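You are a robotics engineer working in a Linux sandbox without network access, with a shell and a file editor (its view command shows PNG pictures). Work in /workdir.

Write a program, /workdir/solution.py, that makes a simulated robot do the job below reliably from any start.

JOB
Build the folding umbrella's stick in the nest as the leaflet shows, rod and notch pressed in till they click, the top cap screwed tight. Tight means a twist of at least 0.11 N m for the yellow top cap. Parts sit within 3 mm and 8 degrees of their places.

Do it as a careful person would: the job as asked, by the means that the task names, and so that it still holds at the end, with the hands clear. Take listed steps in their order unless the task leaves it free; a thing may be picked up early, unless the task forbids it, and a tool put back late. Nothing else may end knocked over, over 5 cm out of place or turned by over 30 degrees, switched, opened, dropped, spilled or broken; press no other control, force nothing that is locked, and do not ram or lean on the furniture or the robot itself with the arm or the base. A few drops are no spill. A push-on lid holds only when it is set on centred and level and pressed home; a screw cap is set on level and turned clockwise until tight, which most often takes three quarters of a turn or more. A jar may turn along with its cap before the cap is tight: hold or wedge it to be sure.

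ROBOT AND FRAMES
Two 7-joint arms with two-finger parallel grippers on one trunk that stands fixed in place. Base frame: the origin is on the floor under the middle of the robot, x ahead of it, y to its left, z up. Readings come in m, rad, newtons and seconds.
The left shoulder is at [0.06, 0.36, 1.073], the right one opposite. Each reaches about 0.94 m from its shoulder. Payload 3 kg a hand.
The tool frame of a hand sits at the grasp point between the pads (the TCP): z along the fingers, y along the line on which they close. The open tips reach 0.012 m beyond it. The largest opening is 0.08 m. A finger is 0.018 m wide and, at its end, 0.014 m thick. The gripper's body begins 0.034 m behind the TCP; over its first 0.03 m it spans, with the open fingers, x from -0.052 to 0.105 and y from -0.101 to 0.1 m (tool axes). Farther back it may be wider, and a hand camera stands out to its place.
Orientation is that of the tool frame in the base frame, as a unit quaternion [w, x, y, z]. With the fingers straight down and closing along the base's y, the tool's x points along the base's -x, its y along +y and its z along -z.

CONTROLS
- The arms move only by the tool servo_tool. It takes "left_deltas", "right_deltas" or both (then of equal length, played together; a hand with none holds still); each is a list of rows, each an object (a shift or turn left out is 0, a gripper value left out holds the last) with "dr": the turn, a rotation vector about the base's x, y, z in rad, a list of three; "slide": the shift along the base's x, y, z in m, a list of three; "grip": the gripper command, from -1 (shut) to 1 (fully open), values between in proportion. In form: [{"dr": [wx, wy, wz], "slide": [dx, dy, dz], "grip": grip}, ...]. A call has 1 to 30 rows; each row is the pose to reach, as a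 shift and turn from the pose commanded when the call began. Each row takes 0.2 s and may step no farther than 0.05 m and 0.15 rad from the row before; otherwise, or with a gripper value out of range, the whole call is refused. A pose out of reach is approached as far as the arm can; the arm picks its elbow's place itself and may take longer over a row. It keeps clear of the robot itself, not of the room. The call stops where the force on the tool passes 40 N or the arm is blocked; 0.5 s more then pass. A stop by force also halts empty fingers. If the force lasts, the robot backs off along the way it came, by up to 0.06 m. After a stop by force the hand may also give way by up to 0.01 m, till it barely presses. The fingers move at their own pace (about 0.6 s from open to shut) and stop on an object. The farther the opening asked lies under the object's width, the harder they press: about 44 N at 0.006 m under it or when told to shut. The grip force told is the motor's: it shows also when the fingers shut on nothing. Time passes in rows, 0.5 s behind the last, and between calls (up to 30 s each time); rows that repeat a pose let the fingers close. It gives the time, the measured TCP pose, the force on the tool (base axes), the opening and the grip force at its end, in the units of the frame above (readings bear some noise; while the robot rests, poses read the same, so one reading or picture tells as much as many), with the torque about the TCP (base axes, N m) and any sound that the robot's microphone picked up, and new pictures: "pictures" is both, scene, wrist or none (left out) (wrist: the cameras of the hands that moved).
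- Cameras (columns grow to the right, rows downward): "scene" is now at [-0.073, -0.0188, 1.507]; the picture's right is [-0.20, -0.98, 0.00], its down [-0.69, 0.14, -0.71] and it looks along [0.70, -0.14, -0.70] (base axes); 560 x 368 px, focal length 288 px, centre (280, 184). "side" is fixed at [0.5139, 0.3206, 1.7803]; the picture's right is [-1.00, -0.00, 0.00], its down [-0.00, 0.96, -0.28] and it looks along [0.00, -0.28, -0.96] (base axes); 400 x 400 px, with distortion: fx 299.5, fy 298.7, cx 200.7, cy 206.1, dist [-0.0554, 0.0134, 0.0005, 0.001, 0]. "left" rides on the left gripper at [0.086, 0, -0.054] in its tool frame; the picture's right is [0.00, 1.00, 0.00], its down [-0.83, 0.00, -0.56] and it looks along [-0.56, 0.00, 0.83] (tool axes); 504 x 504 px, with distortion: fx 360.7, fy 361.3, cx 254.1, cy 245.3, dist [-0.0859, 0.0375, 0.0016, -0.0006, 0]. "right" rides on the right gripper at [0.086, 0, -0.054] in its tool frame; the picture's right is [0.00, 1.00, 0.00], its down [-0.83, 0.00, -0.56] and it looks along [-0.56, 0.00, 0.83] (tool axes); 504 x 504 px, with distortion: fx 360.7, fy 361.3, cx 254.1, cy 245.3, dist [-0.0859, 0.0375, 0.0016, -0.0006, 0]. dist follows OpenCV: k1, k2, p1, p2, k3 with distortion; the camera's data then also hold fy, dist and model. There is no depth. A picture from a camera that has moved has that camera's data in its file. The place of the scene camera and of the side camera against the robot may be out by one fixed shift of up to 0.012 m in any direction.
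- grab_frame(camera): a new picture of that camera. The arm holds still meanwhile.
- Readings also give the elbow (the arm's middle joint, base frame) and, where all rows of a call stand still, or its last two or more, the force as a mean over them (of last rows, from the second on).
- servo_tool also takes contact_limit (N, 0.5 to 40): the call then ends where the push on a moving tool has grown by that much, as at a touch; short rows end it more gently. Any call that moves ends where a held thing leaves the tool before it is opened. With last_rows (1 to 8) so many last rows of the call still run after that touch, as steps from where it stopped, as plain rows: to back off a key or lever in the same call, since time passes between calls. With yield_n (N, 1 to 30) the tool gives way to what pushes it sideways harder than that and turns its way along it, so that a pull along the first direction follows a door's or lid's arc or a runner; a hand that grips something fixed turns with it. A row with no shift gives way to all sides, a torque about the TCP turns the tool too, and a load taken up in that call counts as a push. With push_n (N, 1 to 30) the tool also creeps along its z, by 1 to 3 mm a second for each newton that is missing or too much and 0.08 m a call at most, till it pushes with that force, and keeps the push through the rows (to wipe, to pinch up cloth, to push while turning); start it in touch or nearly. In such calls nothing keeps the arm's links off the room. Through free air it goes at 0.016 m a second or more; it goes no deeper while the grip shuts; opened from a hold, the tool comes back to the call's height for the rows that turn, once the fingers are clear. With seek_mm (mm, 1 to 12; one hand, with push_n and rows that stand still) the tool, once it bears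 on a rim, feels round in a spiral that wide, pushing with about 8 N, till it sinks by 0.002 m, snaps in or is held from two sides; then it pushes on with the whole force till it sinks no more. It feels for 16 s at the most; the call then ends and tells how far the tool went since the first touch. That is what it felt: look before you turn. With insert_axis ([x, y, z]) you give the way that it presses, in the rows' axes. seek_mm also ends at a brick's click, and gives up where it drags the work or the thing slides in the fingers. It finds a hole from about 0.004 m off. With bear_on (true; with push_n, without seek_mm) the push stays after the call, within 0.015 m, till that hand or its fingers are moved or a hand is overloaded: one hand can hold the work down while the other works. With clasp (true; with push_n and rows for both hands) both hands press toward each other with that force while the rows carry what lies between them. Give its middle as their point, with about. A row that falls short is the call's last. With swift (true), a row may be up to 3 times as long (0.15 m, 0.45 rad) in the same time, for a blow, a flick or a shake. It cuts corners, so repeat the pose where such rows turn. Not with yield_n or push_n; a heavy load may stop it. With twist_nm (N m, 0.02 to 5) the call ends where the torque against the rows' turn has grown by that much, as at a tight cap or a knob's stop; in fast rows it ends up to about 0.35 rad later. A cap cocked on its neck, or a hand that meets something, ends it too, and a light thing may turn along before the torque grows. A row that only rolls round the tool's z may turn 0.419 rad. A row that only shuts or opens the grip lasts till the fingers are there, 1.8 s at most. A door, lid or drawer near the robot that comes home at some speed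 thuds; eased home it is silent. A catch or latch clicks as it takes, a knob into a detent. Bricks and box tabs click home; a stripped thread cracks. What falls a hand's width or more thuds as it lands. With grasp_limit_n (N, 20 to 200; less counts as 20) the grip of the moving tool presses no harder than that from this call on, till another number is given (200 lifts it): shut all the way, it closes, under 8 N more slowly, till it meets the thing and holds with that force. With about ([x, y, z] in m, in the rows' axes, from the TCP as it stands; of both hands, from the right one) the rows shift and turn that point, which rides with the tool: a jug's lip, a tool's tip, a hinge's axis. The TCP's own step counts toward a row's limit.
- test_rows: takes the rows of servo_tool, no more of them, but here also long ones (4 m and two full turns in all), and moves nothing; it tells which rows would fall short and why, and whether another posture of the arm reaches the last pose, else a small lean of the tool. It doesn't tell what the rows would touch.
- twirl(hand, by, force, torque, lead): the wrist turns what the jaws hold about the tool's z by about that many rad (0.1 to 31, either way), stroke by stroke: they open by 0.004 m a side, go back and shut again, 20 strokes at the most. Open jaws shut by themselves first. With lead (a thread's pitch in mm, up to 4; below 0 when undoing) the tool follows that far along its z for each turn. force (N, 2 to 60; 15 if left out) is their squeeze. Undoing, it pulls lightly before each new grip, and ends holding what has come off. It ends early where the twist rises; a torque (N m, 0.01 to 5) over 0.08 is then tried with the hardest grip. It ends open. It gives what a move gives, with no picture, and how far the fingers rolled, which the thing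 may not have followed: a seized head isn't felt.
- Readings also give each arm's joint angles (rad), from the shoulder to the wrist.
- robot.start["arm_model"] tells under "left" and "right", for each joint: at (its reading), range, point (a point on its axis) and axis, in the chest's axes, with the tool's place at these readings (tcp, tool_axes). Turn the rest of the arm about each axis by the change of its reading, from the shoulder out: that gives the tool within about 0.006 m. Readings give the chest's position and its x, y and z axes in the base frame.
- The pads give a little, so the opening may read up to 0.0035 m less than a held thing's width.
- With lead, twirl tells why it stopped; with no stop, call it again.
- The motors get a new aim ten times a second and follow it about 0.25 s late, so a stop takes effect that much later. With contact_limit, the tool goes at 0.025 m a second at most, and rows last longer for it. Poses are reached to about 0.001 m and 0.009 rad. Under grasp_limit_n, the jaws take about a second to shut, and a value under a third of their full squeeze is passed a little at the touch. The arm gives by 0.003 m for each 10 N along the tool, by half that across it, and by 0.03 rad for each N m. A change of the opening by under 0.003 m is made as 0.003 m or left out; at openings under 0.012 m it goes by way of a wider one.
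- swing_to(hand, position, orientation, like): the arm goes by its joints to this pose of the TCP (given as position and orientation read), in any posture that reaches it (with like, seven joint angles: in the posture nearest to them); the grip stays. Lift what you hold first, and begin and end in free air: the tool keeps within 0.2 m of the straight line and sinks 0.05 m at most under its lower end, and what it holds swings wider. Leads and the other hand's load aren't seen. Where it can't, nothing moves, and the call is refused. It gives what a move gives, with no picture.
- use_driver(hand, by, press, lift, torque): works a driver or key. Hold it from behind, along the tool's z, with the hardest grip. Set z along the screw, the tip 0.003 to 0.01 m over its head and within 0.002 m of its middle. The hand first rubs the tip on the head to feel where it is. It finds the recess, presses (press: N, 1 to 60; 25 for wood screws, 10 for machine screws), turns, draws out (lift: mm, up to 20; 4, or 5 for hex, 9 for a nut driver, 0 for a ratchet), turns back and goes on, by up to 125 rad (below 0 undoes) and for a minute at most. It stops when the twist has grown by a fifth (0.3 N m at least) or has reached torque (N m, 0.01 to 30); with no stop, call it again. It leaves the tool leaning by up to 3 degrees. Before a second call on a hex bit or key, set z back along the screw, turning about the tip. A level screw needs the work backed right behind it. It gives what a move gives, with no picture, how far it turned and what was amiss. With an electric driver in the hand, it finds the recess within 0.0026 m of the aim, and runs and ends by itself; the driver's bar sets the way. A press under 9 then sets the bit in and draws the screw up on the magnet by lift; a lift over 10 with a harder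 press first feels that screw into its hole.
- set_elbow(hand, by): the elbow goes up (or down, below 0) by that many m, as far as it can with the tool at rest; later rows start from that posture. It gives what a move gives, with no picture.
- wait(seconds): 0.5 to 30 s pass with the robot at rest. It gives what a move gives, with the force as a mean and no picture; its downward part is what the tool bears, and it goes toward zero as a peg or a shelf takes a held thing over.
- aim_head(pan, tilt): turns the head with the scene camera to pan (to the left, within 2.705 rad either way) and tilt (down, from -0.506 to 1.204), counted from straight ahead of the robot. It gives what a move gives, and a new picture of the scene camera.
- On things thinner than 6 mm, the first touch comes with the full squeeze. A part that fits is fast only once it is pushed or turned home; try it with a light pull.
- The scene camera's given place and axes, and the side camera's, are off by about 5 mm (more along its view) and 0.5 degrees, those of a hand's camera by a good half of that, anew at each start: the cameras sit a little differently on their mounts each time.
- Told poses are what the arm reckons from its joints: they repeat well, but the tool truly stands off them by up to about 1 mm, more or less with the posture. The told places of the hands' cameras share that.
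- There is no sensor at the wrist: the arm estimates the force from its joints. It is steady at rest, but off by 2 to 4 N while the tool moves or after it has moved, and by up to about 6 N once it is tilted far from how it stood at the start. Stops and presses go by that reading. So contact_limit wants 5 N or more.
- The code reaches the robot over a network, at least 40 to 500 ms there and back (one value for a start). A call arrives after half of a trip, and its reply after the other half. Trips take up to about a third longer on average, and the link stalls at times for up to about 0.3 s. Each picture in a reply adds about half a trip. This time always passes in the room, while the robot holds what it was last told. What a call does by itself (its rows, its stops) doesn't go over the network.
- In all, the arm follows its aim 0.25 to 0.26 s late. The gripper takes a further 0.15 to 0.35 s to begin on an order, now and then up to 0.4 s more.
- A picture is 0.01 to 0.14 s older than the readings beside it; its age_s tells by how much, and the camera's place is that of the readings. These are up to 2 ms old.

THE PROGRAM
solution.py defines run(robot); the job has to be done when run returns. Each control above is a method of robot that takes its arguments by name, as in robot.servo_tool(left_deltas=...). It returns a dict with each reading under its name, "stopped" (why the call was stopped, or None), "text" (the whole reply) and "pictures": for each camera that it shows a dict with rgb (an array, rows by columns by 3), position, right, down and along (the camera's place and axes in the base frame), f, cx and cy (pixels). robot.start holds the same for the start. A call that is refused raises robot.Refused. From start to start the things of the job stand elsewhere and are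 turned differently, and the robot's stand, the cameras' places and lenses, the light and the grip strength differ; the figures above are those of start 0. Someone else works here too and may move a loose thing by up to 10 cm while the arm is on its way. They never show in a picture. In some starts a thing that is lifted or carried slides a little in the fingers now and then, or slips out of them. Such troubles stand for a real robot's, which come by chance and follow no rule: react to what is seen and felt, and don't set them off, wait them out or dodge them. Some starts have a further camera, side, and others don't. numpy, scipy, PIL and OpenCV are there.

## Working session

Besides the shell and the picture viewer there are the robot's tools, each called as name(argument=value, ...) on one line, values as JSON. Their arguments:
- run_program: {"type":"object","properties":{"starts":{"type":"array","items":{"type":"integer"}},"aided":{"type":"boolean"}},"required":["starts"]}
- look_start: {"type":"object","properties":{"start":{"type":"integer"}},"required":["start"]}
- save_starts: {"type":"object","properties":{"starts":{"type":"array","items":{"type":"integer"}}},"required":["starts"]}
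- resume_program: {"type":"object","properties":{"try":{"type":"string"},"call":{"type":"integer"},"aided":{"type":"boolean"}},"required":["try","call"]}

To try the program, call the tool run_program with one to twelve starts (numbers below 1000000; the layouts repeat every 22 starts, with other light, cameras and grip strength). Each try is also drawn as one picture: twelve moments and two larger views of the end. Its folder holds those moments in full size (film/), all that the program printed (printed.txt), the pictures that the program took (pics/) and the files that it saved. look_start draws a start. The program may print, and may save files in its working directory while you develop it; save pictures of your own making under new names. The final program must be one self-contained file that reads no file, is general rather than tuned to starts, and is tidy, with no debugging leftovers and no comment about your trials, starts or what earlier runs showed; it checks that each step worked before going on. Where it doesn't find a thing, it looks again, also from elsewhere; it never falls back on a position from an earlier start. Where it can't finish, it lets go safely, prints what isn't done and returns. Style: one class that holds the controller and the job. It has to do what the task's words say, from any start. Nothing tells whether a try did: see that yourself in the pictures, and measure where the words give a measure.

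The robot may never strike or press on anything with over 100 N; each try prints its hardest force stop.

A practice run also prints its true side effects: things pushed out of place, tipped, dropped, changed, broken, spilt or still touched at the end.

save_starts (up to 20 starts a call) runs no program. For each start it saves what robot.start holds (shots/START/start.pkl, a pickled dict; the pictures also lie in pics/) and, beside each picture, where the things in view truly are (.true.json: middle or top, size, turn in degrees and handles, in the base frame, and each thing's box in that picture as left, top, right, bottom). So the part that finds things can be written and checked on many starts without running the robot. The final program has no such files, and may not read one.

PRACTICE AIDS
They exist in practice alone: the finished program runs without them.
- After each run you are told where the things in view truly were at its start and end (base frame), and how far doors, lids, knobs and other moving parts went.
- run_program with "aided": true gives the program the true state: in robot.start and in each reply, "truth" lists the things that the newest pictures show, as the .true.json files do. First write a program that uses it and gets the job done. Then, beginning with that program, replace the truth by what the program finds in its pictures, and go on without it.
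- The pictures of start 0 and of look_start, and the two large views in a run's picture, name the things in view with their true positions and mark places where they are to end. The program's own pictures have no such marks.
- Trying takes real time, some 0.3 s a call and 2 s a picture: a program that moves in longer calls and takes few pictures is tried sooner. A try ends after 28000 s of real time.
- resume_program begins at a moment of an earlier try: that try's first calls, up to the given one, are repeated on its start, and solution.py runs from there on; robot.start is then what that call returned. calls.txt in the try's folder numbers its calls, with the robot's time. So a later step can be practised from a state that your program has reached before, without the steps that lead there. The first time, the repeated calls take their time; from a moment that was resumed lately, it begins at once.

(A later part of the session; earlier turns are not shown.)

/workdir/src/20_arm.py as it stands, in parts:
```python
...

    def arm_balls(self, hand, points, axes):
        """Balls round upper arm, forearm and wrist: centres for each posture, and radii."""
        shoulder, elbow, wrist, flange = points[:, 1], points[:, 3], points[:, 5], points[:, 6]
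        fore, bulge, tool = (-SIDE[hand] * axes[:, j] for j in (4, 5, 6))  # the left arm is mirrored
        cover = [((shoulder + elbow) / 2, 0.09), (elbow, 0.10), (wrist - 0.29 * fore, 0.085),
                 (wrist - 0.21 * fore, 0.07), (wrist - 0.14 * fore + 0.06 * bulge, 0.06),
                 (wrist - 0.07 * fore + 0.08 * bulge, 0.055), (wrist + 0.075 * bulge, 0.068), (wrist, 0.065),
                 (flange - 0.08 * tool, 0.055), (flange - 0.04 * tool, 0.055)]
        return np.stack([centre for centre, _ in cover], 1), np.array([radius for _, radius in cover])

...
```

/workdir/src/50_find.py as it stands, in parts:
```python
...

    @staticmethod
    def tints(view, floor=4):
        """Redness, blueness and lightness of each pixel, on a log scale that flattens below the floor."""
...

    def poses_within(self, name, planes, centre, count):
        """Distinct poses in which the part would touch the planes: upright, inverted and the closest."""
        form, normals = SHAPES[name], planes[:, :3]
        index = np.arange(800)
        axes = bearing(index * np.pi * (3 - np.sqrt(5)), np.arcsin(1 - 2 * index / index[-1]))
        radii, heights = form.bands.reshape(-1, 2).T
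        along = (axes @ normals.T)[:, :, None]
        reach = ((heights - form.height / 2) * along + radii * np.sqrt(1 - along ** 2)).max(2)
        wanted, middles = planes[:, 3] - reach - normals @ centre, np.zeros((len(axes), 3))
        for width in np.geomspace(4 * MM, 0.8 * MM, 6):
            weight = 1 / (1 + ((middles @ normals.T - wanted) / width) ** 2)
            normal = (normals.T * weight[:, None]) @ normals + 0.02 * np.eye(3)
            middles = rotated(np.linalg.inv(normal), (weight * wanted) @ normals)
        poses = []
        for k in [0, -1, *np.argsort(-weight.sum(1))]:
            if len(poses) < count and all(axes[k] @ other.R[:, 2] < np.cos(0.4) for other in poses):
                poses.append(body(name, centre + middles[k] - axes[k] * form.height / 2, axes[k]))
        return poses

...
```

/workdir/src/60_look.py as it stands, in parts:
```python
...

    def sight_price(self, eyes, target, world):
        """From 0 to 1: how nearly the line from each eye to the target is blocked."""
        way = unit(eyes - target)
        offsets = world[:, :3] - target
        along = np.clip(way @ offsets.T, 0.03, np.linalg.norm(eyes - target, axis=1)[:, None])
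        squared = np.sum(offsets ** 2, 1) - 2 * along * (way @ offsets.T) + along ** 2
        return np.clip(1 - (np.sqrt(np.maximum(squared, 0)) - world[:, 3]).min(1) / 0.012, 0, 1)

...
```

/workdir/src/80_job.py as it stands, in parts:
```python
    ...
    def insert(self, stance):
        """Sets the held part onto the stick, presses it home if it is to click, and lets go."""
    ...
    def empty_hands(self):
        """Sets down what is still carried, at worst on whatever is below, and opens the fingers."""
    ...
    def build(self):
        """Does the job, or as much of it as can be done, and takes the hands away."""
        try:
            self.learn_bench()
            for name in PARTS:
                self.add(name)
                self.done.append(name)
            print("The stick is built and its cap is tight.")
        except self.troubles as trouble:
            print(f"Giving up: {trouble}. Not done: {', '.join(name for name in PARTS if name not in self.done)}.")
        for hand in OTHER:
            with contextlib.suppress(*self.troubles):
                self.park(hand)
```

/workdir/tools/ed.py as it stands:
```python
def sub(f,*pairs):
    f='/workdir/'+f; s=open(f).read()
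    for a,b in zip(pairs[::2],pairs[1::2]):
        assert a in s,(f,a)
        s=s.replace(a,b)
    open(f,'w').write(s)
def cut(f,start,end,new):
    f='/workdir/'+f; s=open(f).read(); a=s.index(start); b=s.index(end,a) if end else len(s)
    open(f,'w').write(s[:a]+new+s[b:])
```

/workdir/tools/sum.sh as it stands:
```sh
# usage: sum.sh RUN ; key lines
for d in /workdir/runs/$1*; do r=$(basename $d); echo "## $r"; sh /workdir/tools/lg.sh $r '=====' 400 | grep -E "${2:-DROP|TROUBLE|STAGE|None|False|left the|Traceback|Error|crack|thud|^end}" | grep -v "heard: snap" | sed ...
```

```bash
cd /workdir; cat > /tmp/e.py <<'EOF'
import sys; sys.path.insert(0,'/workdir/tools')
from ed import *
sub('src/20_arm.py','    def arm_balls(self, hand,','    @staticmethod\n    def arm_balls(hand,')
sub('src/50_find.py','    def poses_within(self, name,','    @staticmethod\n    def poses_within(name,')
sub('src/60_look.py','    def sight_price(self, eyes,','    @staticmethod\n    def sight_price(eyes,')
sub('src/80_job.py','''if name not in self.done)}.")
''','''if name not in self.done)}.")
            with contextlib.suppress(*self.troubles):
                self.empty_hands()
''')
EOF
python3 /tmp/e.py; sh tools/mk.sh src/90_run.py; python3 -c "import solution"; awk 'length>120' solution.py; tail -24 solution.py; cp solution.py v/final_a.py; md5sum solution.py
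```

```text
            if self.carries(hand):
                self.shift(hand, (self.bench - self.pose(hand)[0][2]) * Z, step=0.01, contact_limit=6)
            if self.held[hand]:
                self.let_go(hand)

    def build(self):
        """Does the job, or as much of it as can be done, and takes the hands away."""
        try:
            self.learn_bench()
            for name in PARTS:
                self.add(name)
                self.done.append(name)
            print("The stick is built and its cap is tight.")
        except self.troubles as trouble:
            print(f"Giving up: {trouble}. Not done: {', '.join(name for name in PARTS if name not in self.done)}.")
            with contextlib.suppress(*self.troubles):
                self.empty_hands()
        for hand in OTHER:
            with contextlib.suppress(*self.troubles):
                self.park(hand)


def run(robot):
    StickBuilder(robot).build()
7a979d726ab6147fd1636db5bb46fc80  solution.py
```

run_program(starts=[28,29,30,31,32,33,34,35])

```text
start 28: the program ran to its end; ended at 908 s after 390 calls; force stops 0; side effects: none; picture: runs/040_start28/film.png
truly, at the start (base frame, m): yellow handle middle [0.572, -0.307, 0.743], turned 18.0 degrees; silver tube middle [0.73, -0.17, 0.784], turned -90.0 degrees; black tube middle [0.73, -0.23, 0.787], turned -90.0 degrees; blue runner middle [0.661, -0.151, 0.75], turned 54.0 degrees; white rosette middle [0.652, -0.23, 0.744], turned -90.0 degrees; thin inner rod middle [0.73, -0.11, 0.792], turned -90.0 degrees; grey notch middle [0.651, -0.023, 0.735], turned 124.0 degrees; yellow top cap middle [0.793, -0.175, 0.728], turned 42.0 degrees; handle nest middle [0.72, 0.03, 0.736], turned -90.0 degrees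; stick leaflet middle [0.675, 0.367, 0.853], turned -90.0 degrees; stick parts board middle [0.69, -0.2, 0.737], turned -90.0 degrees
truly, at the end (base frame, m): yellow handle middle [0.721, 0.03, 0.761], turned 44.0 degrees; silver tube middle [0.721, 0.031, 0.836], turned -83.0 degrees; black tube middle [0.721, 0.031, 0.846], turned -83.0 degrees; blue runner middle [0.721, 0.03, 0.816], turned 56.0 degrees; white rosette middle [0.72, 0.031, 0.911], turned -159.0 degrees; grey notch middle [0.721, 0.03, 0.906], turned 17.0 degrees; yellow top cap middle [0.721, 0.03, 0.921], turned 104.0 degrees; stick leaflet middle [0.675, 0.367, 0.853], turned -90.0 degrees
truly, parts that move: stretcher turns from 0 (shut) to 165 (open) degrees: 0 at the start, 0 to 0 on the way, 0 at the end; stretcher turns from 0 (shut) to 165 (open) degrees: 0 at the start, 0 to 0 on the way, 0 at the end; stretcher turns from 0 (shut) to 165 (open) degrees: 0 at the start, 0 to 0 on the way, 0 at the end; handle of the blue end nippers turns from 0 (shut) to 15 (open) degrees: 15 at the start, 15 to 15 on the way, 15 at the end; spare end of the long tie wire turns from -130 (shut) to 130 (open) degrees: 0 at the start, 0 to 0 on the way, 0 at the end; spare end of the long tie wire turns from -130 (shut) to 130 (open) degrees: 0 at the start, 0 to 0 on the way, 0 at the end; spare end of the long tie wire turns from -130 (shut) to 130 (open) degrees: 0 at the start, 0 to 0 on the way, 0 at the end; spare end of the long tie wire turns from -130 (shut) to 130 (open) degrees: 0 at the start, 0 to 0 on the way, 0 at the end
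The stick is built and its cap is tight.

start 29: the program ran to its end; ended at 845 s after 388 calls; force stops 0; side effects: none; picture: runs/040_start29/film.png
truly, at the start (base frame, m): yellow handle middle [0.794, -0.074, 0.743], turned -58.0 degrees; silver tube middle [0.736, -0.085, 0.784], turned -91.0 degrees; black tube middle [0.734, -0.145, 0.787], turned -91.0 degrees; blue runner middle [0.742, 0.03, 0.738], turned -98.0 degrees; white rosette middle [0.656, -0.143, 0.744], turned -91.0 degrees; thin inner rod middle [0.737, -0.025, 0.792], turned -91.0 degrees; grey notch middle [0.609, -0.066, 0.736], turned 142.0 degrees; yellow top cap middle [0.716, -0.234, 0.74], turned 147.0 degrees; handle nest middle [0.72, 0.13, 0.736], turned -90.0 degrees; stick parts board middle [0.695, -0.114, 0.737], turned -91.0 degrees; stretcher middle [0.828, 0.289, 0.721], turned to 0.0 degrees (shut 0.0, open 165.0); stick leaflet middle [0.693, 0.47, 0.853], turned -89.0 degrees; stretcher middle [0.846, 0.285, 0.721], turned to 0.0 degrees (shut 0.0, open 165.0); stretcher middle [0.862, 0.281, 0.721], turned to 0.0 degrees (shut 0.0, open 165.0); single notch middle [0.905, 0.12, 0.726], turned -90.0 degrees; single notch middle [0.905, 0.075, 0.726], turned -75.0 degrees
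truly, at the end (base frame, m): yellow handle middle [0.72, 0.13, 0.761], turned 47.0 degrees; silver tube middle [0.72, 0.129, 0.836], turned -59.0 degrees; black tube middle [0.72, 0.129, 0.846], turned -59.0 degrees; blue runner middle [0.72, 0.129, 0.815], turned -59.0 degrees; white rosette middle [0.721, 0.13, 0.911], turned -42.0 degrees; grey notch middle [0.72, 0.129, 0.906], turned 149.0 degrees; yellow top cap middle [0.72, 0.129, 0.921], turned 151.0 degrees; stick leaflet middle [0.693, 0.47, 0.853], turned -89.0 degrees
truly, parts that move: stretcher turns from 0 (shut) to 165 (open) degrees: 0 at the start, 0 to 0 on the way, 0 at the end; stretcher turns from 0 (shut) to 165 (open) degrees: 0 at the start, 0 to 0 on the way, 0 at the end; stretcher turns from 0 (shut) to 165 (open) degrees: 0 at the start, 0 to 0 on the way, 0 at the end; handle of the blue end nippers turns from 0 (shut) to 15 (open) degrees: 15 at the start, 15 to 15 on the way, 15 at the end; stretcher turns from 0 (shut) to 165 (open) degrees: 0 at the start, 0 to 0 on the way, 0 at the end; stretcher turns from 0 (shut) to 165 (open) degrees: 0 at the start, 0 to 0 on the way, 0 at the end; spare end of the long tie wire turns from -130 (shut) to 130 (open) degrees: 0 at the start, 0 to 0 on the way, 0 at the end; spare end of the long tie wire turns from -130 (shut) to 130 (open) degrees: 0 at the start, 0 to 0 on the way, 0 at the end
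Trying again: the handle is no longer where it was.
The stick is built and its cap is tight.

start 30: the program ran to its end; ended at 883 s after 341 calls; force stops 0; side effects: none; picture: runs/040_start30/film.png
truly, at the start (base frame, m): yellow handle middle [0.691, -0.163, 0.743], turned -137.0 degrees; silver tube middle [0.751, 0.038, 0.784], turned -93.0 degrees; black tube middle [0.748, -0.022, 0.787], turned -93.0 degrees; blue runner middle [0.619, 0.055, 0.738], turned 177.0 degrees; white rosette middle [0.67, -0.018, 0.744], turned -93.0 degrees; thin inner rod middle [0.753, 0.098, 0.792], turned -93.0 degrees; grey notch middle [0.591, -0.081, 0.735], turned -84.0 degrees; yellow top cap middle [0.76, -0.168, 0.728], turned 119.0 degrees; handle nest middle [0.72, 0.23, 0.736], turned -90.0 degrees; stick leaflet middle [0.707, 0.539, 0.853], turned -89.0 degrees; stick parts board middle [0.709, 0.01, 0.737], turned -93.0 degrees; stretcher middle [0.828, 0.389, 0.721], turned to 0.0 degrees (shut 0.0, open 165.0); stretcher middle [0.846, 0.385, 0.721], turned to 0.0 degrees (shut 0.0, open 165.0); stretcher middle [0.862, 0.381, 0.721], turned to 0.0 degrees (shut 0.0, open 165.0); single notch middle [0.905, 0.22, 0.726], turned -90.0 degrees; single notch middle [0.905, 0.175, 0.726], turned -75.0 degrees
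truly, at the end (base frame, m): yellow handle middle [0.72, 0.23, 0.761], turned -44.0 degrees; silver tube middle [0.72, 0.229, 0.836], turned -22.0 degrees; black tube middle [0.72, 0.229, 0.846], turned -58.0 degrees; blue runner middle [0.72, 0.229, 0.816], turned -153.0 degrees; white rosette middle [0.72, 0.23, 0.911], turned -65.0 degrees; thin inner rod middle [0.72, 0.23, 0.822], turned -153.0 degrees; grey notch middle [0.72, 0.229, 0.906], turned -48.0 degrees; yellow top cap middle [0.72, 0.229, 0.921], turned 104.0 degrees; stick leaflet middle [0.707, 0.539, 0.853], turned -89.0 degrees
truly, parts that move: stretcher turns from 0 (shut) to 165 (open) degrees: 0 at the start, 0 to 0 on the way, 0 at the end; stretcher turns from 0 (shut) to 165 (open) degrees: 0 at the start, 0 to 0 on the way, 0 at the end; stretcher turns from 0 (shut) to 165 (open) degrees: 0 at the start, 0 to 0 on the way, 0 at the end; handle of the blue end nippers turns from 0 (shut) to 15 (open) degrees: 15 at the start, 15 to 15 on the way, 15 at the end; stretcher turns from 0 (shut) to 165 (open) degrees: 0 at the start, 0 to 0 on the way, 0 at the end; spare end of the long tie wire turns from -130 (shut) to 130 (open) degrees: 0 at the start, 0 to 0 on the way, 0 at the end; spare end of the long tie wire turns from -130 (shut) to 130 (open) degrees: 0 at the start, 0 to 0 on the way, 0 at the end; spare end of the long tie wire turns from -130 (shut) to 130 (open) degrees: 0 at the start, 0 to 0 on the way, 0 at the end
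The stick is built and its cap is tight.

start 31: the program ran to its end; ended at 993 s after 408 calls; force stops 0; side effects: none; picture: runs/040_start31/film.png
truly, at the start (base frame, m): yellow handle middle [0.703, 0.103, 0.744], turned 164.0 degrees; silver tube middle [0.7, -0.021, 0.784], turned -89.0 degrees; black tube middle [0.701, -0.081, 0.787], turned -89.0 degrees; blue runner middle [0.733, -0.138, 0.75], turned -63.0 degrees; white rosette middle [0.623, -0.082, 0.744], turned -89.0 degrees; thin inner rod middle [0.7, 0.039, 0.792], turned -89.0 degrees; grey notch middle [0.616, -0.222, 0.735], turned -32.0 degrees; yellow top cap middle [0.536, -0.211, 0.728], turned -41.0 degrees; handle nest middle [0.67, 0.18, 0.736], turned -90.0 degrees; stick leaflet middle [0.621, 0.469, 0.853], turned -90.0 degrees; stretcher middle [0.778, 0.339, 0.721], turned to 0.0 degrees (shut 0.0, open 165.0); stretcher middle [0.796, 0.335, 0.721], turned to 0.0 degrees (shut 0.0, open 165.0); stretcher middle [0.812, 0.331, 0.721], turned to 0.0 degrees (shut 0.0, open 165.0); stretcher middle [0.83, 0.339, 0.721], turned to 0.0 degrees (shut 0.0, open 165.0); stretcher middle [0.846, 0.335, 0.721], turned to 0.0 degrees (shut 0.0, open 165.0); single notch middle [0.855, 0.17, 0.726], turned -90.0 degrees
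truly, at the end (base frame, m): yellow handle middle [0.67, 0.18, 0.761], turned 101.0 degrees; black tube middle [0.669, 0.18, 0.846], turned -3.0 degrees; blue runner middle [0.669, 0.18, 0.815], turned -3.0 degrees; white rosette middle [0.669, 0.18, 0.911], turned -91.0 degrees; grey notch middle [0.669, 0.18, 0.906], turned -88.0 degrees; yellow top cap middle [0.669, 0.18, 0.921], turned 26.0 degrees; stick leaflet middle [0.621, 0.469, 0.853], turned -90.0 degrees
truly, parts that move: stretcher turns from 0 (shut) to 165 (open) degrees: 0 at the start, 0 to 0 on the way, 0 at the end; stretcher turns from 0 (shut) to 165 (open) degrees: 0 at the start, 0 to 0 on the way, 0 at the end; stretcher turns from 0 (shut) to 165 (open) degrees: 0 at the start, 0 to 0 on the way, 0 at the end; stretcher turns from 0 (shut) to 165 (open) degrees: 0 at the start, 0 to 0 on the way, 0 at the end; stretcher turns from 0 (shut) to 165 (open) degrees: 0 at the start, 0 to 0 on the way, 0 at the end; handle of the blue end nippers turns from 0 (shut) to 15 (open) degrees: 15 at the start, 15 to 15 on the way, 15 at the end; stretcher turns from 0 (shut) to 165 (open) degrees: 0 at the start, 0 to 0 on the way, 0 at the end; desk fan vanes turns from 0 (shut) to 180 (open) degrees: 0 at the start, 0 to 0 on the way, 0 at the end
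Trying again: the notch is no longer where it was.
The stick is built and its cap is tight.

start 32: the program ran to its end; ended at 777 s after 332 calls; force stops 0; side effects: none; picture: runs/040_start32/film.png
truly, at the start (base frame, m): yellow handle middle [0.621, -0.2, 0.743], turned 104.0 degrees; silver tube middle [0.803, -0.129, 0.784], turned -86.0 degrees; black tube middle [0.807, -0.189, 0.787], turned -86.0 degrees; blue runner middle [0.791, -0.307, 0.738], turned -143.0 degrees; white rosette middle [0.729, -0.194, 0.744], turned -86.0 degrees; thin inner rod middle [0.8, -0.069, 0.792], turned -86.0 degrees; grey notch middle [0.665, -0.095, 0.735], turned 32.0 degrees; yellow top cap middle [0.692, -0.302, 0.728], turned 79.0 degrees; stick parts board middle [0.765, -0.161, 0.737], turned -86.0 degrees; handle nest middle [0.77, 0.08, 0.736], turned -90.0 degrees
truly, at the end (base frame, m): yellow handle middle [0.77, 0.08, 0.761], turned -180.0 degrees; silver tube middle [0.77, 0.079, 0.836], turned -136.0 degrees; black tube middle [0.77, 0.08, 0.846], turned -64.0 degrees; blue runner middle [0.77, 0.079, 0.815], turned -136.0 degrees; white rosette middle [0.77, 0.08, 0.911], turned -79.0 degrees; grey notch middle [0.77, 0.08, 0.906], turned -19.0 degrees; yellow top cap middle [0.77, 0.08, 0.921], turned 28.0 degrees; stick leaflet middle [0.737, 0.404, 0.853], turned -92.0 degrees
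truly, parts that move: stretcher turns from 0 (shut) to 165 (open) degrees: 0 at the start, 0 to 0 on the way, 0 at the end; stretcher turns from 0 (shut) to 165 (open) degrees: 0 at the start, 0 to 0 on the way, 0 at the end; stretcher turns from 0 (shut) to 165 (open) degrees: 0 at the start, 0 to 0 on the way, 0 at the end; handle of the blue end nippers turns from 0 (shut) to 15 (open) degrees: 15 at the start, 15 to 15 on the way, 15 at the end; stretcher turns from 0 (shut) to 165 (open) degrees: 0 at the start, 0 to 0 on the way, 0 at the end; stretcher turns from 0 (shut) to 165 (open) degrees: 0 at the start, 0 to 0 on the way, 0 at the end; spare end of the long tie wire turns from -130 (shut) to 130 (open) degrees: 0 at the start, 0 to 0 on the way, 0 at the end; spare end of the long tie wire turns from -130 (shut) to 130 (open) degrees: 0 at the start, 0 to 0 on the way, 0 at the end
The stick is built and its cap is tight.

start 33: the program ran to its end; ended at 765 s after 335 calls; force stops 0; side effects: none; picture: runs/040_start33/film.png
truly, at the start (base frame, m): yellow handle middle [0.581, -0.02, 0.743], turned -128.0 degrees; silver tube middle [0.73, -0.02, 0.784], turned -90.0 degrees; black tube middle [0.73, -0.08, 0.787], turned -90.0 degrees; blue runner middle [0.778, -0.006, 0.738], turned 75.0 degrees; white rosette middle [0.652, -0.08, 0.744], turned -90.0 degrees; thin inner rod middle [0.73, 0.04, 0.792], turned -90.0 degrees; grey notch middle [0.74, 0.091, 0.735], turned 58.0 degrees; yellow top cap middle [0.731, -0.197, 0.728], turned 38.0 degrees; stick leaflet middle [0.688, 0.514, 0.853], turned -93.0 degrees; handle nest middle [0.72, 0.18, 0.736], turned -90.0 degrees; stretcher middle [0.828, 0.339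, 0.721], turned to 0.0 degrees (shut 0.0, open 165.0); stretcher middle [0.846, 0.335, 0.721], turned to 0.0 degrees (shut 0.0, open 165.0); stretcher middle [0.862, 0.331, 0.721], turned to 0.0 degrees (shut 0.0, open 165.0); stretcher middle [0.88, 0.339, 0.721], turned to 0.0 degrees (shut 0.0, open 165.0); stick parts board middle [0.69, -0.05, 0.737], turned -90.0 degrees; stretcher middle [0.896, 0.335, 0.721], turned to 0.0 degrees (shut 0.0, open 165.0)
truly, at the end (base frame, m): yellow handle middle [0.721, 0.18, 0.761], turned -110.0 degrees; silver tube middle [0.721, 0.181, 0.836], turned -54.0 degrees; black tube middle [0.721, 0.18, 0.846], turned -54.0 degrees; blue runner middle [0.721, 0.18, 0.815], turned 162.0 degrees; white rosette middle [0.721, 0.181, 0.911], turned -67.0 degrees; thin inner rod middle [0.721, 0.18, 0.822], turned -77.0 degrees; grey notch middle [0.721, 0.18, 0.906], turned -38.0 degrees; yellow top cap middle [0.721, 0.18, 0.921], turned -45.0 degrees; stick leaflet middle [0.688, 0.514, 0.853], turned -93.0 degrees
truly, parts that move: stretcher turns from 0 (shut) to 165 (open) degrees: 0 at the start, 0 to 0 on the way, 0 at the end; stretcher turns from 0 (shut) to 165 (open) degrees: 0 at the start, 0 to 0 on the way, 0 at the end; stretcher turns from 0 (shut) to 165 (open) degrees: 0 at the start, 0 to 0 on the way, 0 at the end; stretcher turns from 0 (shut) to 165 (open) degrees: 0 at the start, 0 to 0 on the way, 0 at the end; stretcher turns from 0 (shut) to 165 (open) degrees: 0 at the start, 0 to 0 on the way, 0 at the end; handle of the blue end nippers turns from 0 (shut) to 15 (open) degrees: 15 at the start, 15 to 15 on the way, 15 at the end; stretcher turns from 0 (shut) to 165 (open) degrees: 0 at the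 start, 0 to 0 on the way, 0 at the end; long tie wire turns from -130 (shut) to 130 (open) degrees: 0 at the start, 0 to 0 on the way, 0 at the end
The stick is built and its cap is tight.

start 34: the program ran to its end; ended at 810 s after 338 calls; force stops 0; side effects: none; picture: runs/040_start34/film.png
truly, at the start (base frame, m): yellow handle middle [0.707, -0.21, 0.755], turned -101.0 degrees; silver tube middle [0.729, -0.072, 0.784], turned -84.0 degrees; black tube middle [0.735, -0.132, 0.787], turned -84.0 degrees; blue runner middle [0.788, -0.176, 0.738], turned -11.0 degrees; white rosette middle [0.657, -0.14, 0.744], turned -84.0 degrees; thin inner rod middle [0.723, -0.013, 0.792], turned -84.0 degrees; grey notch middle [0.777, -0.086, 0.736], turned -17.0 degrees; yellow top cap middle [0.602, -0.11, 0.728], turned 101.0 degrees; handle nest middle [0.72, 0.13, 0.736], turned -90.0 degrees; stick parts board middle [0.692, -0.106, 0.737], turned -84.0 degrees; stick leaflet middle [0.7, 0.421, 0.853], turned -93.0 degrees; stretcher middle [0.828, 0.289, 0.721], turned to 0.0 degrees (shut 0.0, open 165.0); single notch middle [0.905, 0.12, 0.726], turned -90.0 degrees; stretcher middle [0.846, 0.285, 0.721], turned to 0.0 degrees (shut 0.0, open 165.0); single notch middle [0.905, 0.075, 0.726], turned -75.0 degrees; stretcher middle [0.862, 0.281, 0.721], turned to 0.0 degrees (shut 0.0, open 165.0)
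truly, at the end (base frame, m): yellow handle middle [0.72, 0.129, 0.761], turned -58.0 degrees; silver tube middle [0.72, 0.129, 0.836], turned -100.0 degrees; black tube middle [0.72, 0.129, 0.846], turned -64.0 degrees; blue runner middle [0.72, 0.13, 0.816], turned 24.0 degrees; white rosette middle [0.719, 0.129, 0.911], turned -111.0 degrees; thin inner rod middle [0.72, 0.129, 0.822], turned -10.0 degrees; grey notch middle [0.72, 0.129, 0.906], turned 12.0 degrees; yellow top cap middle [0.72, 0.129, 0.921], turned 92.0 degrees; stick leaflet middle [0.7, 0.421, 0.853], turned -93.0 degrees
truly, parts that move: stretcher turns from 0 (shut) to 165 (open) degrees: 0 at the start, 0 to 0 on the way, 0 at the end; stretcher turns from 0 (shut) to 165 (open) degrees: 0 at the start, 0 to 0 on the way, 0 at the end; stretcher turns from 0 (shut) to 165 (open) degrees: 0 at the start, 0 to 0 on the way, 0 at the end; handle of the blue end nippers turns from 0 (shut) to 15 (open) degrees: 15 at the start, 15 to 15 on the way, 15 at the end; stretcher turns from 0 (shut) to 165 (open) degrees: 0 at the start, 0 to 0 on the way, 0 at the end; stretcher turns from 0 (shut) to 165 (open) degrees: 0 at the start, 0 to 0 on the way, 0 at the end; spare end of the long tie wire turns from -130 (shut) to 130 (open) degrees: 0 at the start, 0 to 0 on the way, 0 at the end; spare end of the long tie wire turns from -130 (shut) to 130 (open) degrees: 0 at the start, 0 to 0 on the way, 0 at the end
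The stick is built and its cap is tight.

start 35: the program ran to its end; ended at 786 s after 347 calls; force stops 0; side effects: none; picture: runs/040_start35/film.png
truly, at the start (base frame, m): yellow handle middle [0.636, 0.141, 0.743], turned -4.0 degrees; silver tube middle [0.68, 0.03, 0.784], turned -90.0 degrees; black tube middle [0.68, -0.03, 0.787], turned -90.0 degrees; blue runner middle [0.606, -0.14, 0.738], turned -155.0 degrees; white rosette middle [0.602, -0.03, 0.744], turned -90.0 degrees; thin inner rod middle [0.68, 0.09, 0.792], turned -90.0 degrees; grey notch middle [0.746, -0.117, 0.735], turned 53.0 degrees; yellow top cap middle [0.524, 0.1, 0.728], turned 95.0 degrees; handle nest middle [0.67, 0.23, 0.736], turned -90.0 degrees; stick parts board middle [0.64, 0.0, 0.737], turned -90.0 degrees; stick leaflet middle [0.638, 0.521, 0.853], turned -90.0 degrees; handle of the blue end nippers middle [0.804, -0.043, 0.725], turned to 15.0 degrees (shut 0.0, open 15.0); blue end nippers middle [0.822, -0.05, 0.725], turned -118.0 degrees; stretcher middle [0.778, 0.389, 0.721], turned to 0.0 degrees (shut 0.0, open 165.0); stretcher middle [0.796, 0.385, 0.721], turned to 0.0 degrees (shut 0.0, open 165.0); single notch middle [0.855, 0.22, 0.726], turned -90.0 degrees
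truly, at the end (base frame, m): yellow handle middle [0.67, 0.23, 0.761], turned 81.0 degrees; silver tube middle [0.67, 0.23, 0.836], turned -11.0 degrees; black tube middle [0.67, 0.23, 0.846], turned -47.0 degrees; blue runner middle [0.67, 0.229, 0.816], turned -106.0 degrees; white rosette middle [0.67, 0.231, 0.911], turned -27.0 degrees; thin inner rod middle [0.67, 0.23, 0.822], turned -15.0 degrees; grey notch middle [0.67, 0.23, 0.906], turned 63.0 degrees; yellow top cap middle [0.67, 0.23, 0.921], turned 118.0 degrees; stick leaflet middle [0.638, 0.521, 0.853], turned -90.0 degrees
truly, parts that move: handle of the blue end nippers turns from 0 (shut) to 15 (open) degrees: 15 at the start, 15 to 15 on the way, 15 at the end; stretcher turns from 0 (shut) to 165 (open) degrees: 0 at the start, 0 to 0 on the way, 0 at the end; stretcher turns from 0 (shut) to 165 (open) degrees: 0 at the start, 0 to 0 on the way, 0 at the end; stretcher turns from 0 (shut) to 165 (open) degrees: 0 at the start, 0 to 0 on the way, 0 at the end; stretcher turns from 0 (shut) to 165 (open) degrees: 0 at the start, 0 to 0 on the way, 0 at the end; stretcher turns from 0 (shut) to 165 (open) degrees: 0 at the start, 0 to 0 on the way, 0 at the end; spare end of the long tie wire turns from -130 (shut) to 130 (open) degrees: 0 at the start, 0 to 0 on the way, 0 at the end; spare end of the long tie wire turns from -130 (shut) to 130 (open) degrees: 0 at the start, 0 to 0 on the way, 0 at the end
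The stick is built and its cap is tight.
```

run_program(starts=[36,37,38,39,40,41,42,43])

```text
start 36: the program ran to its end; ended at 778 s after 334 calls; force stops 0; side effects: none; picture: runs/041_start36/film.png
truly, at the start (base frame, m): yellow handle middle [0.582, -0.189, 0.743], turned 35.0 degrees; silver tube middle [0.754, -0.185, 0.784], turned -89.0 degrees; black tube middle [0.755, -0.245, 0.787], turned -89.0 degrees; blue runner middle [0.801, -0.165, 0.738], turned 110.0 degrees; white rosette middle [0.677, -0.246, 0.744], turned -89.0 degrees; thin inner rod middle [0.754, -0.125, 0.792], turned -89.0 degrees; grey notch middle [0.728, -0.078, 0.736], turned 175.0 degrees; yellow top cap middle [0.659, -0.351, 0.734], turned -28.0 degrees; stick parts board middle [0.715, -0.215, 0.737], turned -89.0 degrees; handle of the blue end nippers middle [0.854, -0.243, 0.725], turned to 15.0 degrees (shut 0.0, open 15.0); handle nest middle [0.72, 0.03, 0.736], turned -90.0 degrees
truly, at the end (base frame, m): yellow handle middle [0.72, 0.031, 0.761], turned 50.0 degrees; silver tube middle [0.72, 0.03, 0.836], turned -68.0 degrees; black tube middle [0.72, 0.03, 0.846], turned -68.0 degrees; blue runner middle [0.72, 0.031, 0.815], turned 148.0 degrees; white rosette middle [0.72, 0.03, 0.911], turned -114.0 degrees; thin inner rod middle [0.72, 0.031, 0.822], turned -76.0 degrees; grey notch middle [0.72, 0.03, 0.906], turned 126.0 degrees; yellow top cap middle [0.72, 0.03, 0.921], turned 114.0 degrees; stick leaflet middle [0.689, 0.328, 0.853], turned -85.0 degrees
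truly, parts that move: handle of the blue end nippers turns from 0 (shut) to 15 (open) degrees: 15 at the start, 15 to 15 on the way, 15 at the end; stretcher turns from 0 (shut) to 165 (open) degrees: 0 at the start, 0 to 0 on the way, 0 at the end; stretcher turns from 0 (shut) to 165 (open) degrees: 0 at the start, 0 to 0 on the way, 0 at the end; stretcher turns from 0 (shut) to 165 (open) degrees: 0 at the start, 0 to 0 on the way, 0 at the end; stretcher turns from 0 (shut) to 165 (open) degrees: 0 at the start, 0 to 0 on the way, 0 at the end; spare end of the long tie wire turns from -130 (shut) to 130 (open) degrees: 0 at the start, 0 to 0 on the way, 0 at the end; spare end of the long tie wire turns from -130 (shut) to 130 (open) degrees: 0 at the start, 0 to 0 on the way, 0 at the end; spare end of the long tie wire turns from -130 (shut) to 130 (open) degrees: 0 at the start, 0 to 0 on the way, 0 at the end
The stick is built and its cap is tight.

start 37: the program ran to its end; ended at 1091 s after 530 calls; force stops 0; side effects: none; picture: runs/041_start37/film.png
truly, at the start (base frame, m): yellow handle middle [0.626, -0.292, 0.755], turned -13.0 degrees; silver tube middle [0.692, -0.155, 0.784], turned -91.0 degrees; black tube middle [0.691, -0.215, 0.787], turned -91.0 degrees; blue runner middle [0.698, -0.38, 0.738], turned 68.0 degrees; white rosette middle [0.613, -0.214, 0.744], turned -91.0 degrees; thin inner rod middle [0.693, -0.095, 0.792], turned -91.0 degrees; grey notch middle [0.743, -0.145, 0.736], turned 7.0 degrees; yellow top cap middle [0.691, -0.036, 0.731], turned -153.0 degrees; handle nest middle [0.67, 0.03, 0.736], turned -90.0 degrees; stick parts board middle [0.652, -0.184, 0.737], turned -91.0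 degrees; stick leaflet middle [0.652, 0.366, 0.853], turned -91.0 degrees; stretcher middle [0.778, 0.189, 0.721], turned to 0.0 degrees (shut 0.0, open 165.0); stretcher middle [0.796, 0.185, 0.721], turned to 0.0 degrees (shut 0.0, open 165.0); stretcher middle [0.812, 0.181, 0.721], turned to 0.0 degrees (shut 0.0, open 165.0); single notch middle [0.855, 0.02, 0.726], turned -90.0 degrees; single notch middle [0.855, -0.025, 0.726], turned -75.0 degrees
truly, at the end (base frame, m): yellow handle middle [0.67, 0.03, 0.761], turned -3.0 degrees; silver tube middle [0.67, 0.03, 0.836], turned -80.0 degrees; black tube middle [0.67, 0.03, 0.846], turned -80.0 degrees; blue runner middle [0.669, 0.03, 0.816], turned 91.0 degrees; white rosette middle [0.67, 0.03, 0.911], turned -157.0 degrees; thin inner rod middle [0.67, 0.03, 0.822], turned -93.0 degrees; grey notch middle [0.67, 0.03, 0.906], turned 75.0 degrees; yellow top cap middle [0.67, 0.03, 0.921], turned 68.0 degrees; stick leaflet middle [0.652, 0.366, 0.853], turned -91.0 degrees
truly, parts that move: stretcher turns from 0 (shut) to 165 (open) degrees: 0 at the start, 0 to 0 on the way, 0 at the end; stretcher turns from 0 (shut) to 165 (open) degrees: 0 at the start, 0 to 0 on the way, 0 at the end; stretcher turns from 0 (shut) to 165 (open) degrees: 0 at the start, 0 to 0 on the way, 0 at the end; handle of the blue end nippers turns from 0 (shut) to 15 (open) degrees: 15 at the start, 15 to 15 on the way, 15 at the end; spare end of the long tie wire turns from -130 (shut) to 130 (open) degrees: 0 at the start, 0 to 0 on the way, 0 at the end; spare end of the long tie wire turns from -130 (shut) to 130 (open) degrees: 0 at the start, 0 to 0 on the way, 0 at the end; spare end of the long tie wire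 turns from -130 (shut) to 130 (open) degrees: 0 at the start, 0 to 0 on the way, 0 at the end; spare end of the long tie wire turns from -130 (shut) to 130 (open) degrees: 0 at the start, 0 to 0 on the way, 0 at the end
Trying again: the right arm was stopped: stopped (right hand): the held thing left the tool; the commanded pose is now the measured one.
The stick is built and its cap is tight.

start 38: the program ran to its end; ended at 769 s after 349 calls; force stops 1, the hardest at 40 N; side effects: none; picture: runs/041_start38/film.png
truly, at the start (base frame, m): yellow handle middle [0.757, -0.062, 0.743], turned -71.0 degrees; silver tube middle [0.695, -0.051, 0.784], turned -82.0 degrees; black tube middle [0.704, -0.111, 0.787], turned -82.0 degrees; blue runner middle [0.66, -0.225, 0.738], turned -10.0 degrees; white rosette middle [0.627, -0.122, 0.744], turned -82.0 degrees; thin inner rod middle [0.686, 0.008, 0.792], turned -82.0 degrees; grey notch middle [0.519, -0.223, 0.735], turned 172.0 degrees; yellow top cap middle [0.548, -0.074, 0.728], turned -87.0 degrees; handle nest middle [0.67, 0.13, 0.736], turned -90.0 degrees; spare end of the long tie wire middle [0.776, 0.086, 0.72], turned 91.0 degrees; single notch middle [0.855, 0.12, 0.726], turned -90.0 degrees; single notch middle [0.855, 0.075, 0.726], turned -75.0 degrees; stretcher middle [0.778, 0.289, 0.721], turned to 0.0 degrees (shut 0.0, open 165.0); single notch middle [0.855, 0.03, 0.726], turned -60.0 degrees; stick parts board middle [0.66, -0.087, 0.737], turned -82.0 degrees; single runner middle [0.9, 0.12, 0.742], turned -90.0 degrees
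truly, at the end (base frame, m): yellow handle middle [0.67, 0.13, 0.761], turned 178.0 degrees; silver tube middle [0.67, 0.13, 0.836], turned -106.0 degrees; black tube middle [0.67, 0.13, 0.846], turned -70.0 degrees; blue runner middle [0.67, 0.13, 0.815], turned 110.0 degrees; white rosette middle [0.669, 0.131, 0.911], turned -88.0 degrees; thin inner rod middle [0.67, 0.13, 0.822], turned -114.0 degrees; grey notch middle [0.67, 0.13, 0.906], turned 167.0 degrees; yellow top cap middle [0.67, 0.13, 0.921], turned -122.0 degrees; stick leaflet middle [0.631, 0.459, 0.853], turned -94.0 degrees
truly, parts that move: stretcher turns from 0 (shut) to 165 (open) degrees: 0 at the start, 0 to 0 on the way, 0 at the end; stretcher turns from 0 (shut) to 165 (open) degrees: 0 at the start, 0 to 0 on the way, 0 at the end; stretcher turns from 0 (shut) to 165 (open) degrees: 0 at the start, 0 to 0 on the way, 0 at the end; handle of the blue end nippers turns from 0 (shut) to 15 (open) degrees: 15 at the start, 15 to 15 on the way, 15 at the end; stretcher turns from 0 (shut) to 165 (open) degrees: 0 at the start, 0 to 0 on the way, 0 at the end; stretcher turns from 0 (shut) to 165 (open) degrees: 0 at the start, 0 to 0 on the way, 0 at the end; stretcher turns from 0 (shut) to 165 (open) degrees: 0 at the start, 0 to 0 on the way, 0 at the end; stretcher turns from 0 (shut) to 165 (open) degrees: 0 at the start, 0 to 0 on the way, 0 at the end
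The stick is built and its cap is tight.

start 39: the program ran to its end; ended at 848 s after 367 calls; force stops 0; side effects: none; picture: runs/041_start39/film.png
truly, at the start (base frame, m): yellow handle middle [0.661, 0.166, 0.743], turned 90.0 degrees; silver tube middle [0.78, 0.03, 0.784], turned -90.0 degrees; black tube middle [0.78, -0.03, 0.787], turned -90.0 degrees; blue runner middle [0.846, -0.113, 0.738], turned 59.0 degrees; white rosette middle [0.702, -0.03, 0.744], turned -90.0 degrees; thin inner rod middle [0.78, 0.09, 0.792], turned -90.0 degrees; grey notch middle [0.636, -0.108, 0.735], turned -165.0 degrees; yellow top cap middle [0.768, -0.173, 0.728], turned -161.0 degrees; handle nest middle [0.77, 0.23, 0.736], turned -90.0 degrees
truly, at the end (base frame, m): yellow handle middle [0.77, 0.23, 0.761], turned 49.0 degrees; silver tube middle [0.77, 0.23, 0.836], turned -90.0 degrees; black tube middle [0.77, 0.23, 0.846], turned -50.0 degrees; blue runner middle [0.77, 0.23, 0.816], turned 130.0 degrees; white rosette middle [0.77, 0.23, 0.911], turned -47.0 degrees; grey notch middle [0.77, 0.23, 0.906], turned -123.0 degrees; yellow top cap middle [0.77, 0.23, 0.922], turned -178.0 degrees; stick leaflet middle [0.735, 0.563, 0.853], turned -93.0 degrees
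truly, parts that move: stretcher turns from 0 (shut) to 165 (open) degrees: 0 at the start, 0 to 0 on the way, 0 at the end; stretcher turns from 0 (shut) to 165 (open) degrees: 0 at the start, 0 to 0 on the way, 0 at the end; stretcher turns from 0 (shut) to 165 (open) degrees: 0 at the start, 0 to 0 on the way, 0 at the end; stretcher turns from 0 (shut) to 165 (open) degrees: 0 at the start, 0 to 0 on the way, 0 at the end; handle of the blue end nippers turns from 0 (shut) to 15 (open) degrees: 15 at the start, 15 to 15 on the way, 15 at the end; spare end of the long tie wire turns from -130 (shut) to 130 (open) degrees: 0 at the start, 0 to 0 on the way, 0 at the end; spare end of the long tie wire turns from -130 (shut) to 130 (open) degrees: 0 at the start, 0 to 0 on the way, 0 at the end; spare end of the long tie wire turns from -130 (shut) to 130 (open) degrees: 0 at the start, 0 to 0 on the way, 0 at the end
The stick is built and its cap is tight.

start 40: the program ran to its end; ended at 850 s after 389 calls; force stops 0; side effects: none; picture: runs/041_start40/film.png
truly, at the start (base frame, m): yellow handle middle [0.641, -0.161, 0.743], turned 12.0 degrees; silver tube middle [0.805, -0.123, 0.784], turned -97.0 degrees; black tube middle [0.797, -0.182, 0.787], turned -97.0 degrees; blue runner middle [0.709, -0.318, 0.738], turned 158.0 degrees; white rosette middle [0.72, -0.172, 0.744], turned -97.0 degrees; thin inner rod middle [0.813, -0.063, 0.792], turned -97.0 degrees; grey notch middle [0.619, -0.254, 0.735], turned 176.0 degrees; yellow top cap middle [0.832, -0.281, 0.728], turned 49.0 degrees; stick leaflet middle [0.721, 0.379, 0.853], turned -89.0 degrees; handle nest middle [0.77, 0.08, 0.736], turned -90.0 degrees
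truly, at the end (base frame, m): yellow handle middle [0.77, 0.08, 0.761], turned 111.0 degrees; silver tube middle [0.769, 0.081, 0.836], turned -31.0 degrees; black tube middle [0.769, 0.081, 0.846], turned -67.0 degrees; blue runner middle [0.769, 0.081, 0.815], turned -175.0 degrees; white rosette middle [0.769, 0.081, 0.911], turned -78.0 degrees; thin inner rod middle [0.769, 0.08, 0.822], turned -81.0 degrees; grey notch middle [0.769, 0.081, 0.906], turned -156.0 degrees; yellow top cap middle [0.769, 0.081, 0.921], turned 83.0 degrees; stick leaflet middle [0.721, 0.379, 0.853], turned -89.0 degrees
truly, parts that move: stretcher turns from 0 (shut) to 165 (open) degrees: 0 at the start, 0 to 0 on the way, 0 at the end; stretcher turns from 0 (shut) to 165 (open) degrees: 0 at the start, 0 to 0 on the way, 0 at the end; stretcher turns from 0 (shut) to 165 (open) degrees: 0 at the start, 0 to 0 on the way, 0 at the end; handle of the blue end nippers turns from 0 (shut) to 15 (open) degrees: 15 at the start, 15 to 15 on the way, 15 at the end; spare end of the long tie wire turns from -130 (shut) to 130 (open) degrees: 0 at the start, 0 to 0 on the way, 0 at the end; spare end of the long tie wire turns from -130 (shut) to 130 (open) degrees: 0 at the start, 0 to 0 on the way, 0 at the end; spare end of the long tie wire turns from -130 (shut) to 130 (open) degrees: 0 at the start, 0 to 0 on the way, 0 at the end; spare end of the long tie wire turns from -130 (shut) to 130 (open) degrees: 0 at the start, 0 to 0 on the way, 0 at the end
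Trying again: the notch is no longer where it was.
The stick is built and its cap is tight.

start 41: the program ran to its end; ended at 840 s after 337 calls; force stops 1, the hardest at 40 N; side effects: none; picture: runs/041_start41/film.png
truly, at the start (base frame, m): yellow handle middle [0.601, -0.375, 0.736], turned 174.0 degrees; silver tube middle [0.682, -0.168, 0.784], turned -89.0 degrees; black tube middle [0.682, -0.228, 0.787], turned -89.0 degrees; blue runner middle [0.738, -0.271, 0.733], turned 178.0 degrees; white rosette middle [0.604, -0.229, 0.744], turned -89.0 degrees; thin inner rod middle [0.681, -0.108, 0.792], turned -89.0 degrees; grey notch middle [0.728, -0.1, 0.736], turned 69.0 degrees; yellow top cap middle [0.525, -0.125, 0.728], turned 84.0 degrees; stick leaflet middle [0.63, 0.348, 0.853], turned -86.0 degrees; handle nest middle [0.67, 0.03, 0.736], turned -90.0 degrees; stick parts board middle [0.642, -0.199, 0.737], turned -89.0 degrees; stretcher middle [0.778, 0.189, 0.721], turned to 0.0 degrees (shut 0.0, open 165.0); stretcher middle [0.796, 0.185, 0.721], turned to 0.0 degrees (shut 0.0, open 165.0); stretcher middle [0.812, 0.181, 0.721], turned to 0.0 degrees (shut 0.0, open 165.0); stretcher middle [0.83, 0.189, 0.721], turned to 0.0 degrees (shut 0.0, open 165.0); handle of the blue end nippers middle [0.804, -0.243, 0.725], turned to 15.0 degrees (shut 0.0, open 15.0)
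truly, at the end (base frame, m): yellow handle middle [0.671, 0.029, 0.761], turned -90.0 degrees; silver tube middle [0.671, 0.029, 0.836], turned -88.0 degrees; black tube middle [0.67, 0.029, 0.846], turned -88.0 degrees; blue runner middle [0.671, 0.029, 0.816], turned -104.0 degrees; white rosette middle [0.67, 0.03, 0.911], turned -134.0 degrees; grey notch middle [0.67, 0.029, 0.906], turned 94.0 degrees; yellow top cap middle [0.67, 0.029, 0.921], turned 112.0 degrees; stick leaflet middle [0.63, 0.348, 0.853], turned -86.0 degrees
truly, parts that move: stretcher turns from 0 (shut) to 165 (open) degrees: 0 at the start, 0 to 0 on the way, 0 at the end; stretcher turns from 0 (shut) to 165 (open) degrees: 0 at the start, 0 to 0 on the way, 0 at the end; stretcher turns from 0 (shut) to 165 (open) degrees: 0 at the start, 0 to 0 on the way, 0 at the end; stretcher turns from 0 (shut) to 165 (open) degrees: 0 at the start, 0 to 0 on the way, 0 at the end; handle of the blue end nippers turns from 0 (shut) to 15 (open) degrees: 15 at the start, 15 to 15 on the way, 15 at the end; spare end of the long tie wire turns from -130 (shut) to 130 (open) degrees: 0 at the start, 0 to 0 on the way, 0 at the end; spare end of the long tie wire turns from -130 (shut) to 130 (open) degrees: 0 at the start, 0 to 0 on the way, 0 at the end; long tie wire turns from -130 (shut) to 130 (open) degrees: 0 at the start, 0 to 0 on the way, 0 at the end
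The stick is built and its cap is tight.

start 42: the program ran to its end; ended at 863 s after 395 calls; force stops 0; side effects: none; picture: runs/041_start42/film.png
truly, at the start (base frame, m): yellow handle middle [0.652, -0.32, 0.736], turned 2.0 degrees; silver tube middle [0.68, -0.12, 0.784], turned -90.0 degrees; black tube middle [0.68, -0.18, 0.787], turned -90.0 degrees; blue runner middle [0.74, -0.034, 0.738], turned -124.0 degrees; white rosette middle [0.602, -0.18, 0.744], turned -90.0 degrees; thin inner rod middle [0.68, -0.06, 0.792], turned -90.0 degrees; grey notch middle [0.529, -0.05, 0.735], turned 113.0 degrees; yellow top cap middle [0.729, -0.108, 0.728], turned -169.0 degrees; handle nest middle [0.67, 0.08, 0.736], turned -90.0 degrees; stick leaflet middle [0.619, 0.41, 0.853], turned -92.0 degrees; stretcher middle [0.778, 0.239, 0.721], turned to 0.0 degrees (shut 0.0, open 165.0); stretcher middle [0.796, 0.235, 0.721], turned to 0.0 degrees (shut 0.0, open 165.0); stretcher middle [0.812, 0.231, 0.721], turned to 0.0 degrees (shut 0.0, open 165.0); stretcher middle [0.83, 0.239, 0.721], turned to 0.0 degrees (shut 0.0, open 165.0); stretcher middle [0.846, 0.235, 0.721], turned to 0.0 degrees (shut 0.0, open 165.0); stretcher middle [0.864, 0.231, 0.721], turned to 0.0 degrees (shut 0.0, open 165.0)
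truly, at the end (base frame, m): yellow handle middle [0.67, 0.08, 0.761], turned 144.0 degrees; silver tube middle [0.67, 0.08, 0.836], turned -92.0 degrees; black tube middle [0.671, 0.08, 0.846], turned -92.0 degrees; blue runner middle [0.671, 0.08, 0.815], turned -128.0 degrees; white rosette middle [0.671, 0.08, 0.911], turned -137.0 degrees; grey notch middle [0.671, 0.08, 0.906], turned 97.0 degrees; yellow top cap middle [0.671, 0.08, 0.921], turned -134.0 degrees; stick leaflet middle [0.619, 0.41, 0.853], turned -92.0 degrees
truly, parts that move: stretcher turns from 0 (shut) to 165 (open) degrees: 0 at the start, 0 to 0 on the way, 0 at the end; stretcher turns from 0 (shut) to 165 (open) degrees: 0 at the start, 0 to 0 on the way, 0 at the end; stretcher turns from 0 (shut) to 165 (open) degrees: 0 at the start, 0 to 0 on the way, 0 at the end; stretcher turns from 0 (shut) to 165 (open) degrees: 0 at the start, 0 to 0 on the way, 0 at the end; stretcher turns from 0 (shut) to 165 (open) degrees: 0 at the start, 0 to 0 on the way, 0 at the end; stretcher turns from 0 (shut) to 165 (open) degrees: 0 at the start, 0 to 0 on the way, 0 at the end; handle of the blue end nippers turns from 0 (shut) to 15 (open) degrees: 15 at the start, 15 to 15 on the way, 15 at the end; desk fan vanes turns from 0 (shut) to 180 (open) degrees: 0 at the start, 0 to 0 on the way, 0 at the end
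Trying again: the runner is no longer where it was.
The stick is built and its cap is tight.

start 43: the program ran to its end; ended at 899 s after 378 calls; force stops 0; side effects: none; picture: runs/041_start43/film.png
truly, at the start (base frame, m): yellow handle middle [0.779, 0.086, 0.743], turned -77.0 degrees; silver tube middle [0.73, -0.02, 0.784], turned -90.0 degrees; black tube middle [0.73, -0.08, 0.787], turned -90.0 degrees; blue runner middle [0.593, -0.186, 0.738], turned -91.0 degrees; white rosette middle [0.652, -0.08, 0.744], turned -90.0 degrees; thin inner rod middle [0.73, 0.04, 0.792], turned -90.0 degrees; grey notch middle [0.593, 0.059, 0.735], turned 39.0 degrees; yellow top cap middle [0.785, -0.124, 0.728], turned -19.0 degrees; stick leaflet middle [0.689, 0.478, 0.853], turned -96.0 degrees; handle nest middle [0.72, 0.18, 0.736], turned -90.0 degrees; stick parts board middle [0.69, -0.05, 0.737], turned -90.0 degrees; handle of the blue end nippers middle [0.854, -0.093, 0.725], turned to 15.0 degrees (shut 0.0, open 15.0); stretcher middle [0.828, 0.339, 0.721], turned to 0.0 degrees (shut 0.0, open 165.0); blue end nippers middle [0.872, -0.1, 0.725], turned -118.0 degrees; stretcher middle [0.846, 0.335, 0.721], turned to 0.0 degrees (shut 0.0, open 165.0); stretcher middle [0.862, 0.331, 0.721], turned to 0.0 degrees (shut 0.0, open 165.0)
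truly, at the end (base frame, m): yellow handle middle [0.721, 0.18, 0.761], turned 131.0 degrees; silver tube middle [0.721, 0.18, 0.836], turned 27.0 degrees; black tube middle [0.721, 0.179, 0.846], turned -9.0 degrees; blue runner middle [0.721, 0.18, 0.816], turned 8.0 degrees; white rosette middle [0.722, 0.179, 0.911], turned -96.0 degrees; grey notch middle [0.721, 0.179, 0.906], turned -4.0 degrees; yellow top cap middle [0.721, 0.179, 0.921], turned -5.0 degrees; stick leaflet middle [0.689, 0.478, 0.853], turned -96.0 degrees
truly, parts that move: handle of the blue end nippers turns from 0 (shut) to 15 (open) degrees: 15 at the start, 15 to 15 on the way, 15 at the end; stretcher turns from 0 (shut) to 165 (open) degrees: 0 at the start, 0 to 0 on the way, 0 at the end; stretcher turns from 0 (shut) to 165 (open) degrees: 0 at the start, 0 to 0 on the way, 0 at the end; stretcher turns from 0 (shut) to 165 (open) degrees: 0 at the start, 0 to 0 on the way, 0 at the end; stretcher turns from 0 (shut) to 165 (open) degrees: 0 at the start, 0 to 0 on the way, 0 at the end; stretcher turns from 0 (shut) to 165 (open) degrees: 0 at the start, 0 to 0 on the way, 0 at the end; stretcher turns from 0 (shut) to 165 (open) degrees: 0 at the start, 0 to 0 on the way, 0 at the end; long tie wire turns from -130 (shut) to 130 (open) degrees: 0 at the start, 0 to 0 on the way, 0 at the end
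The stick is built and its cap is tight.
```

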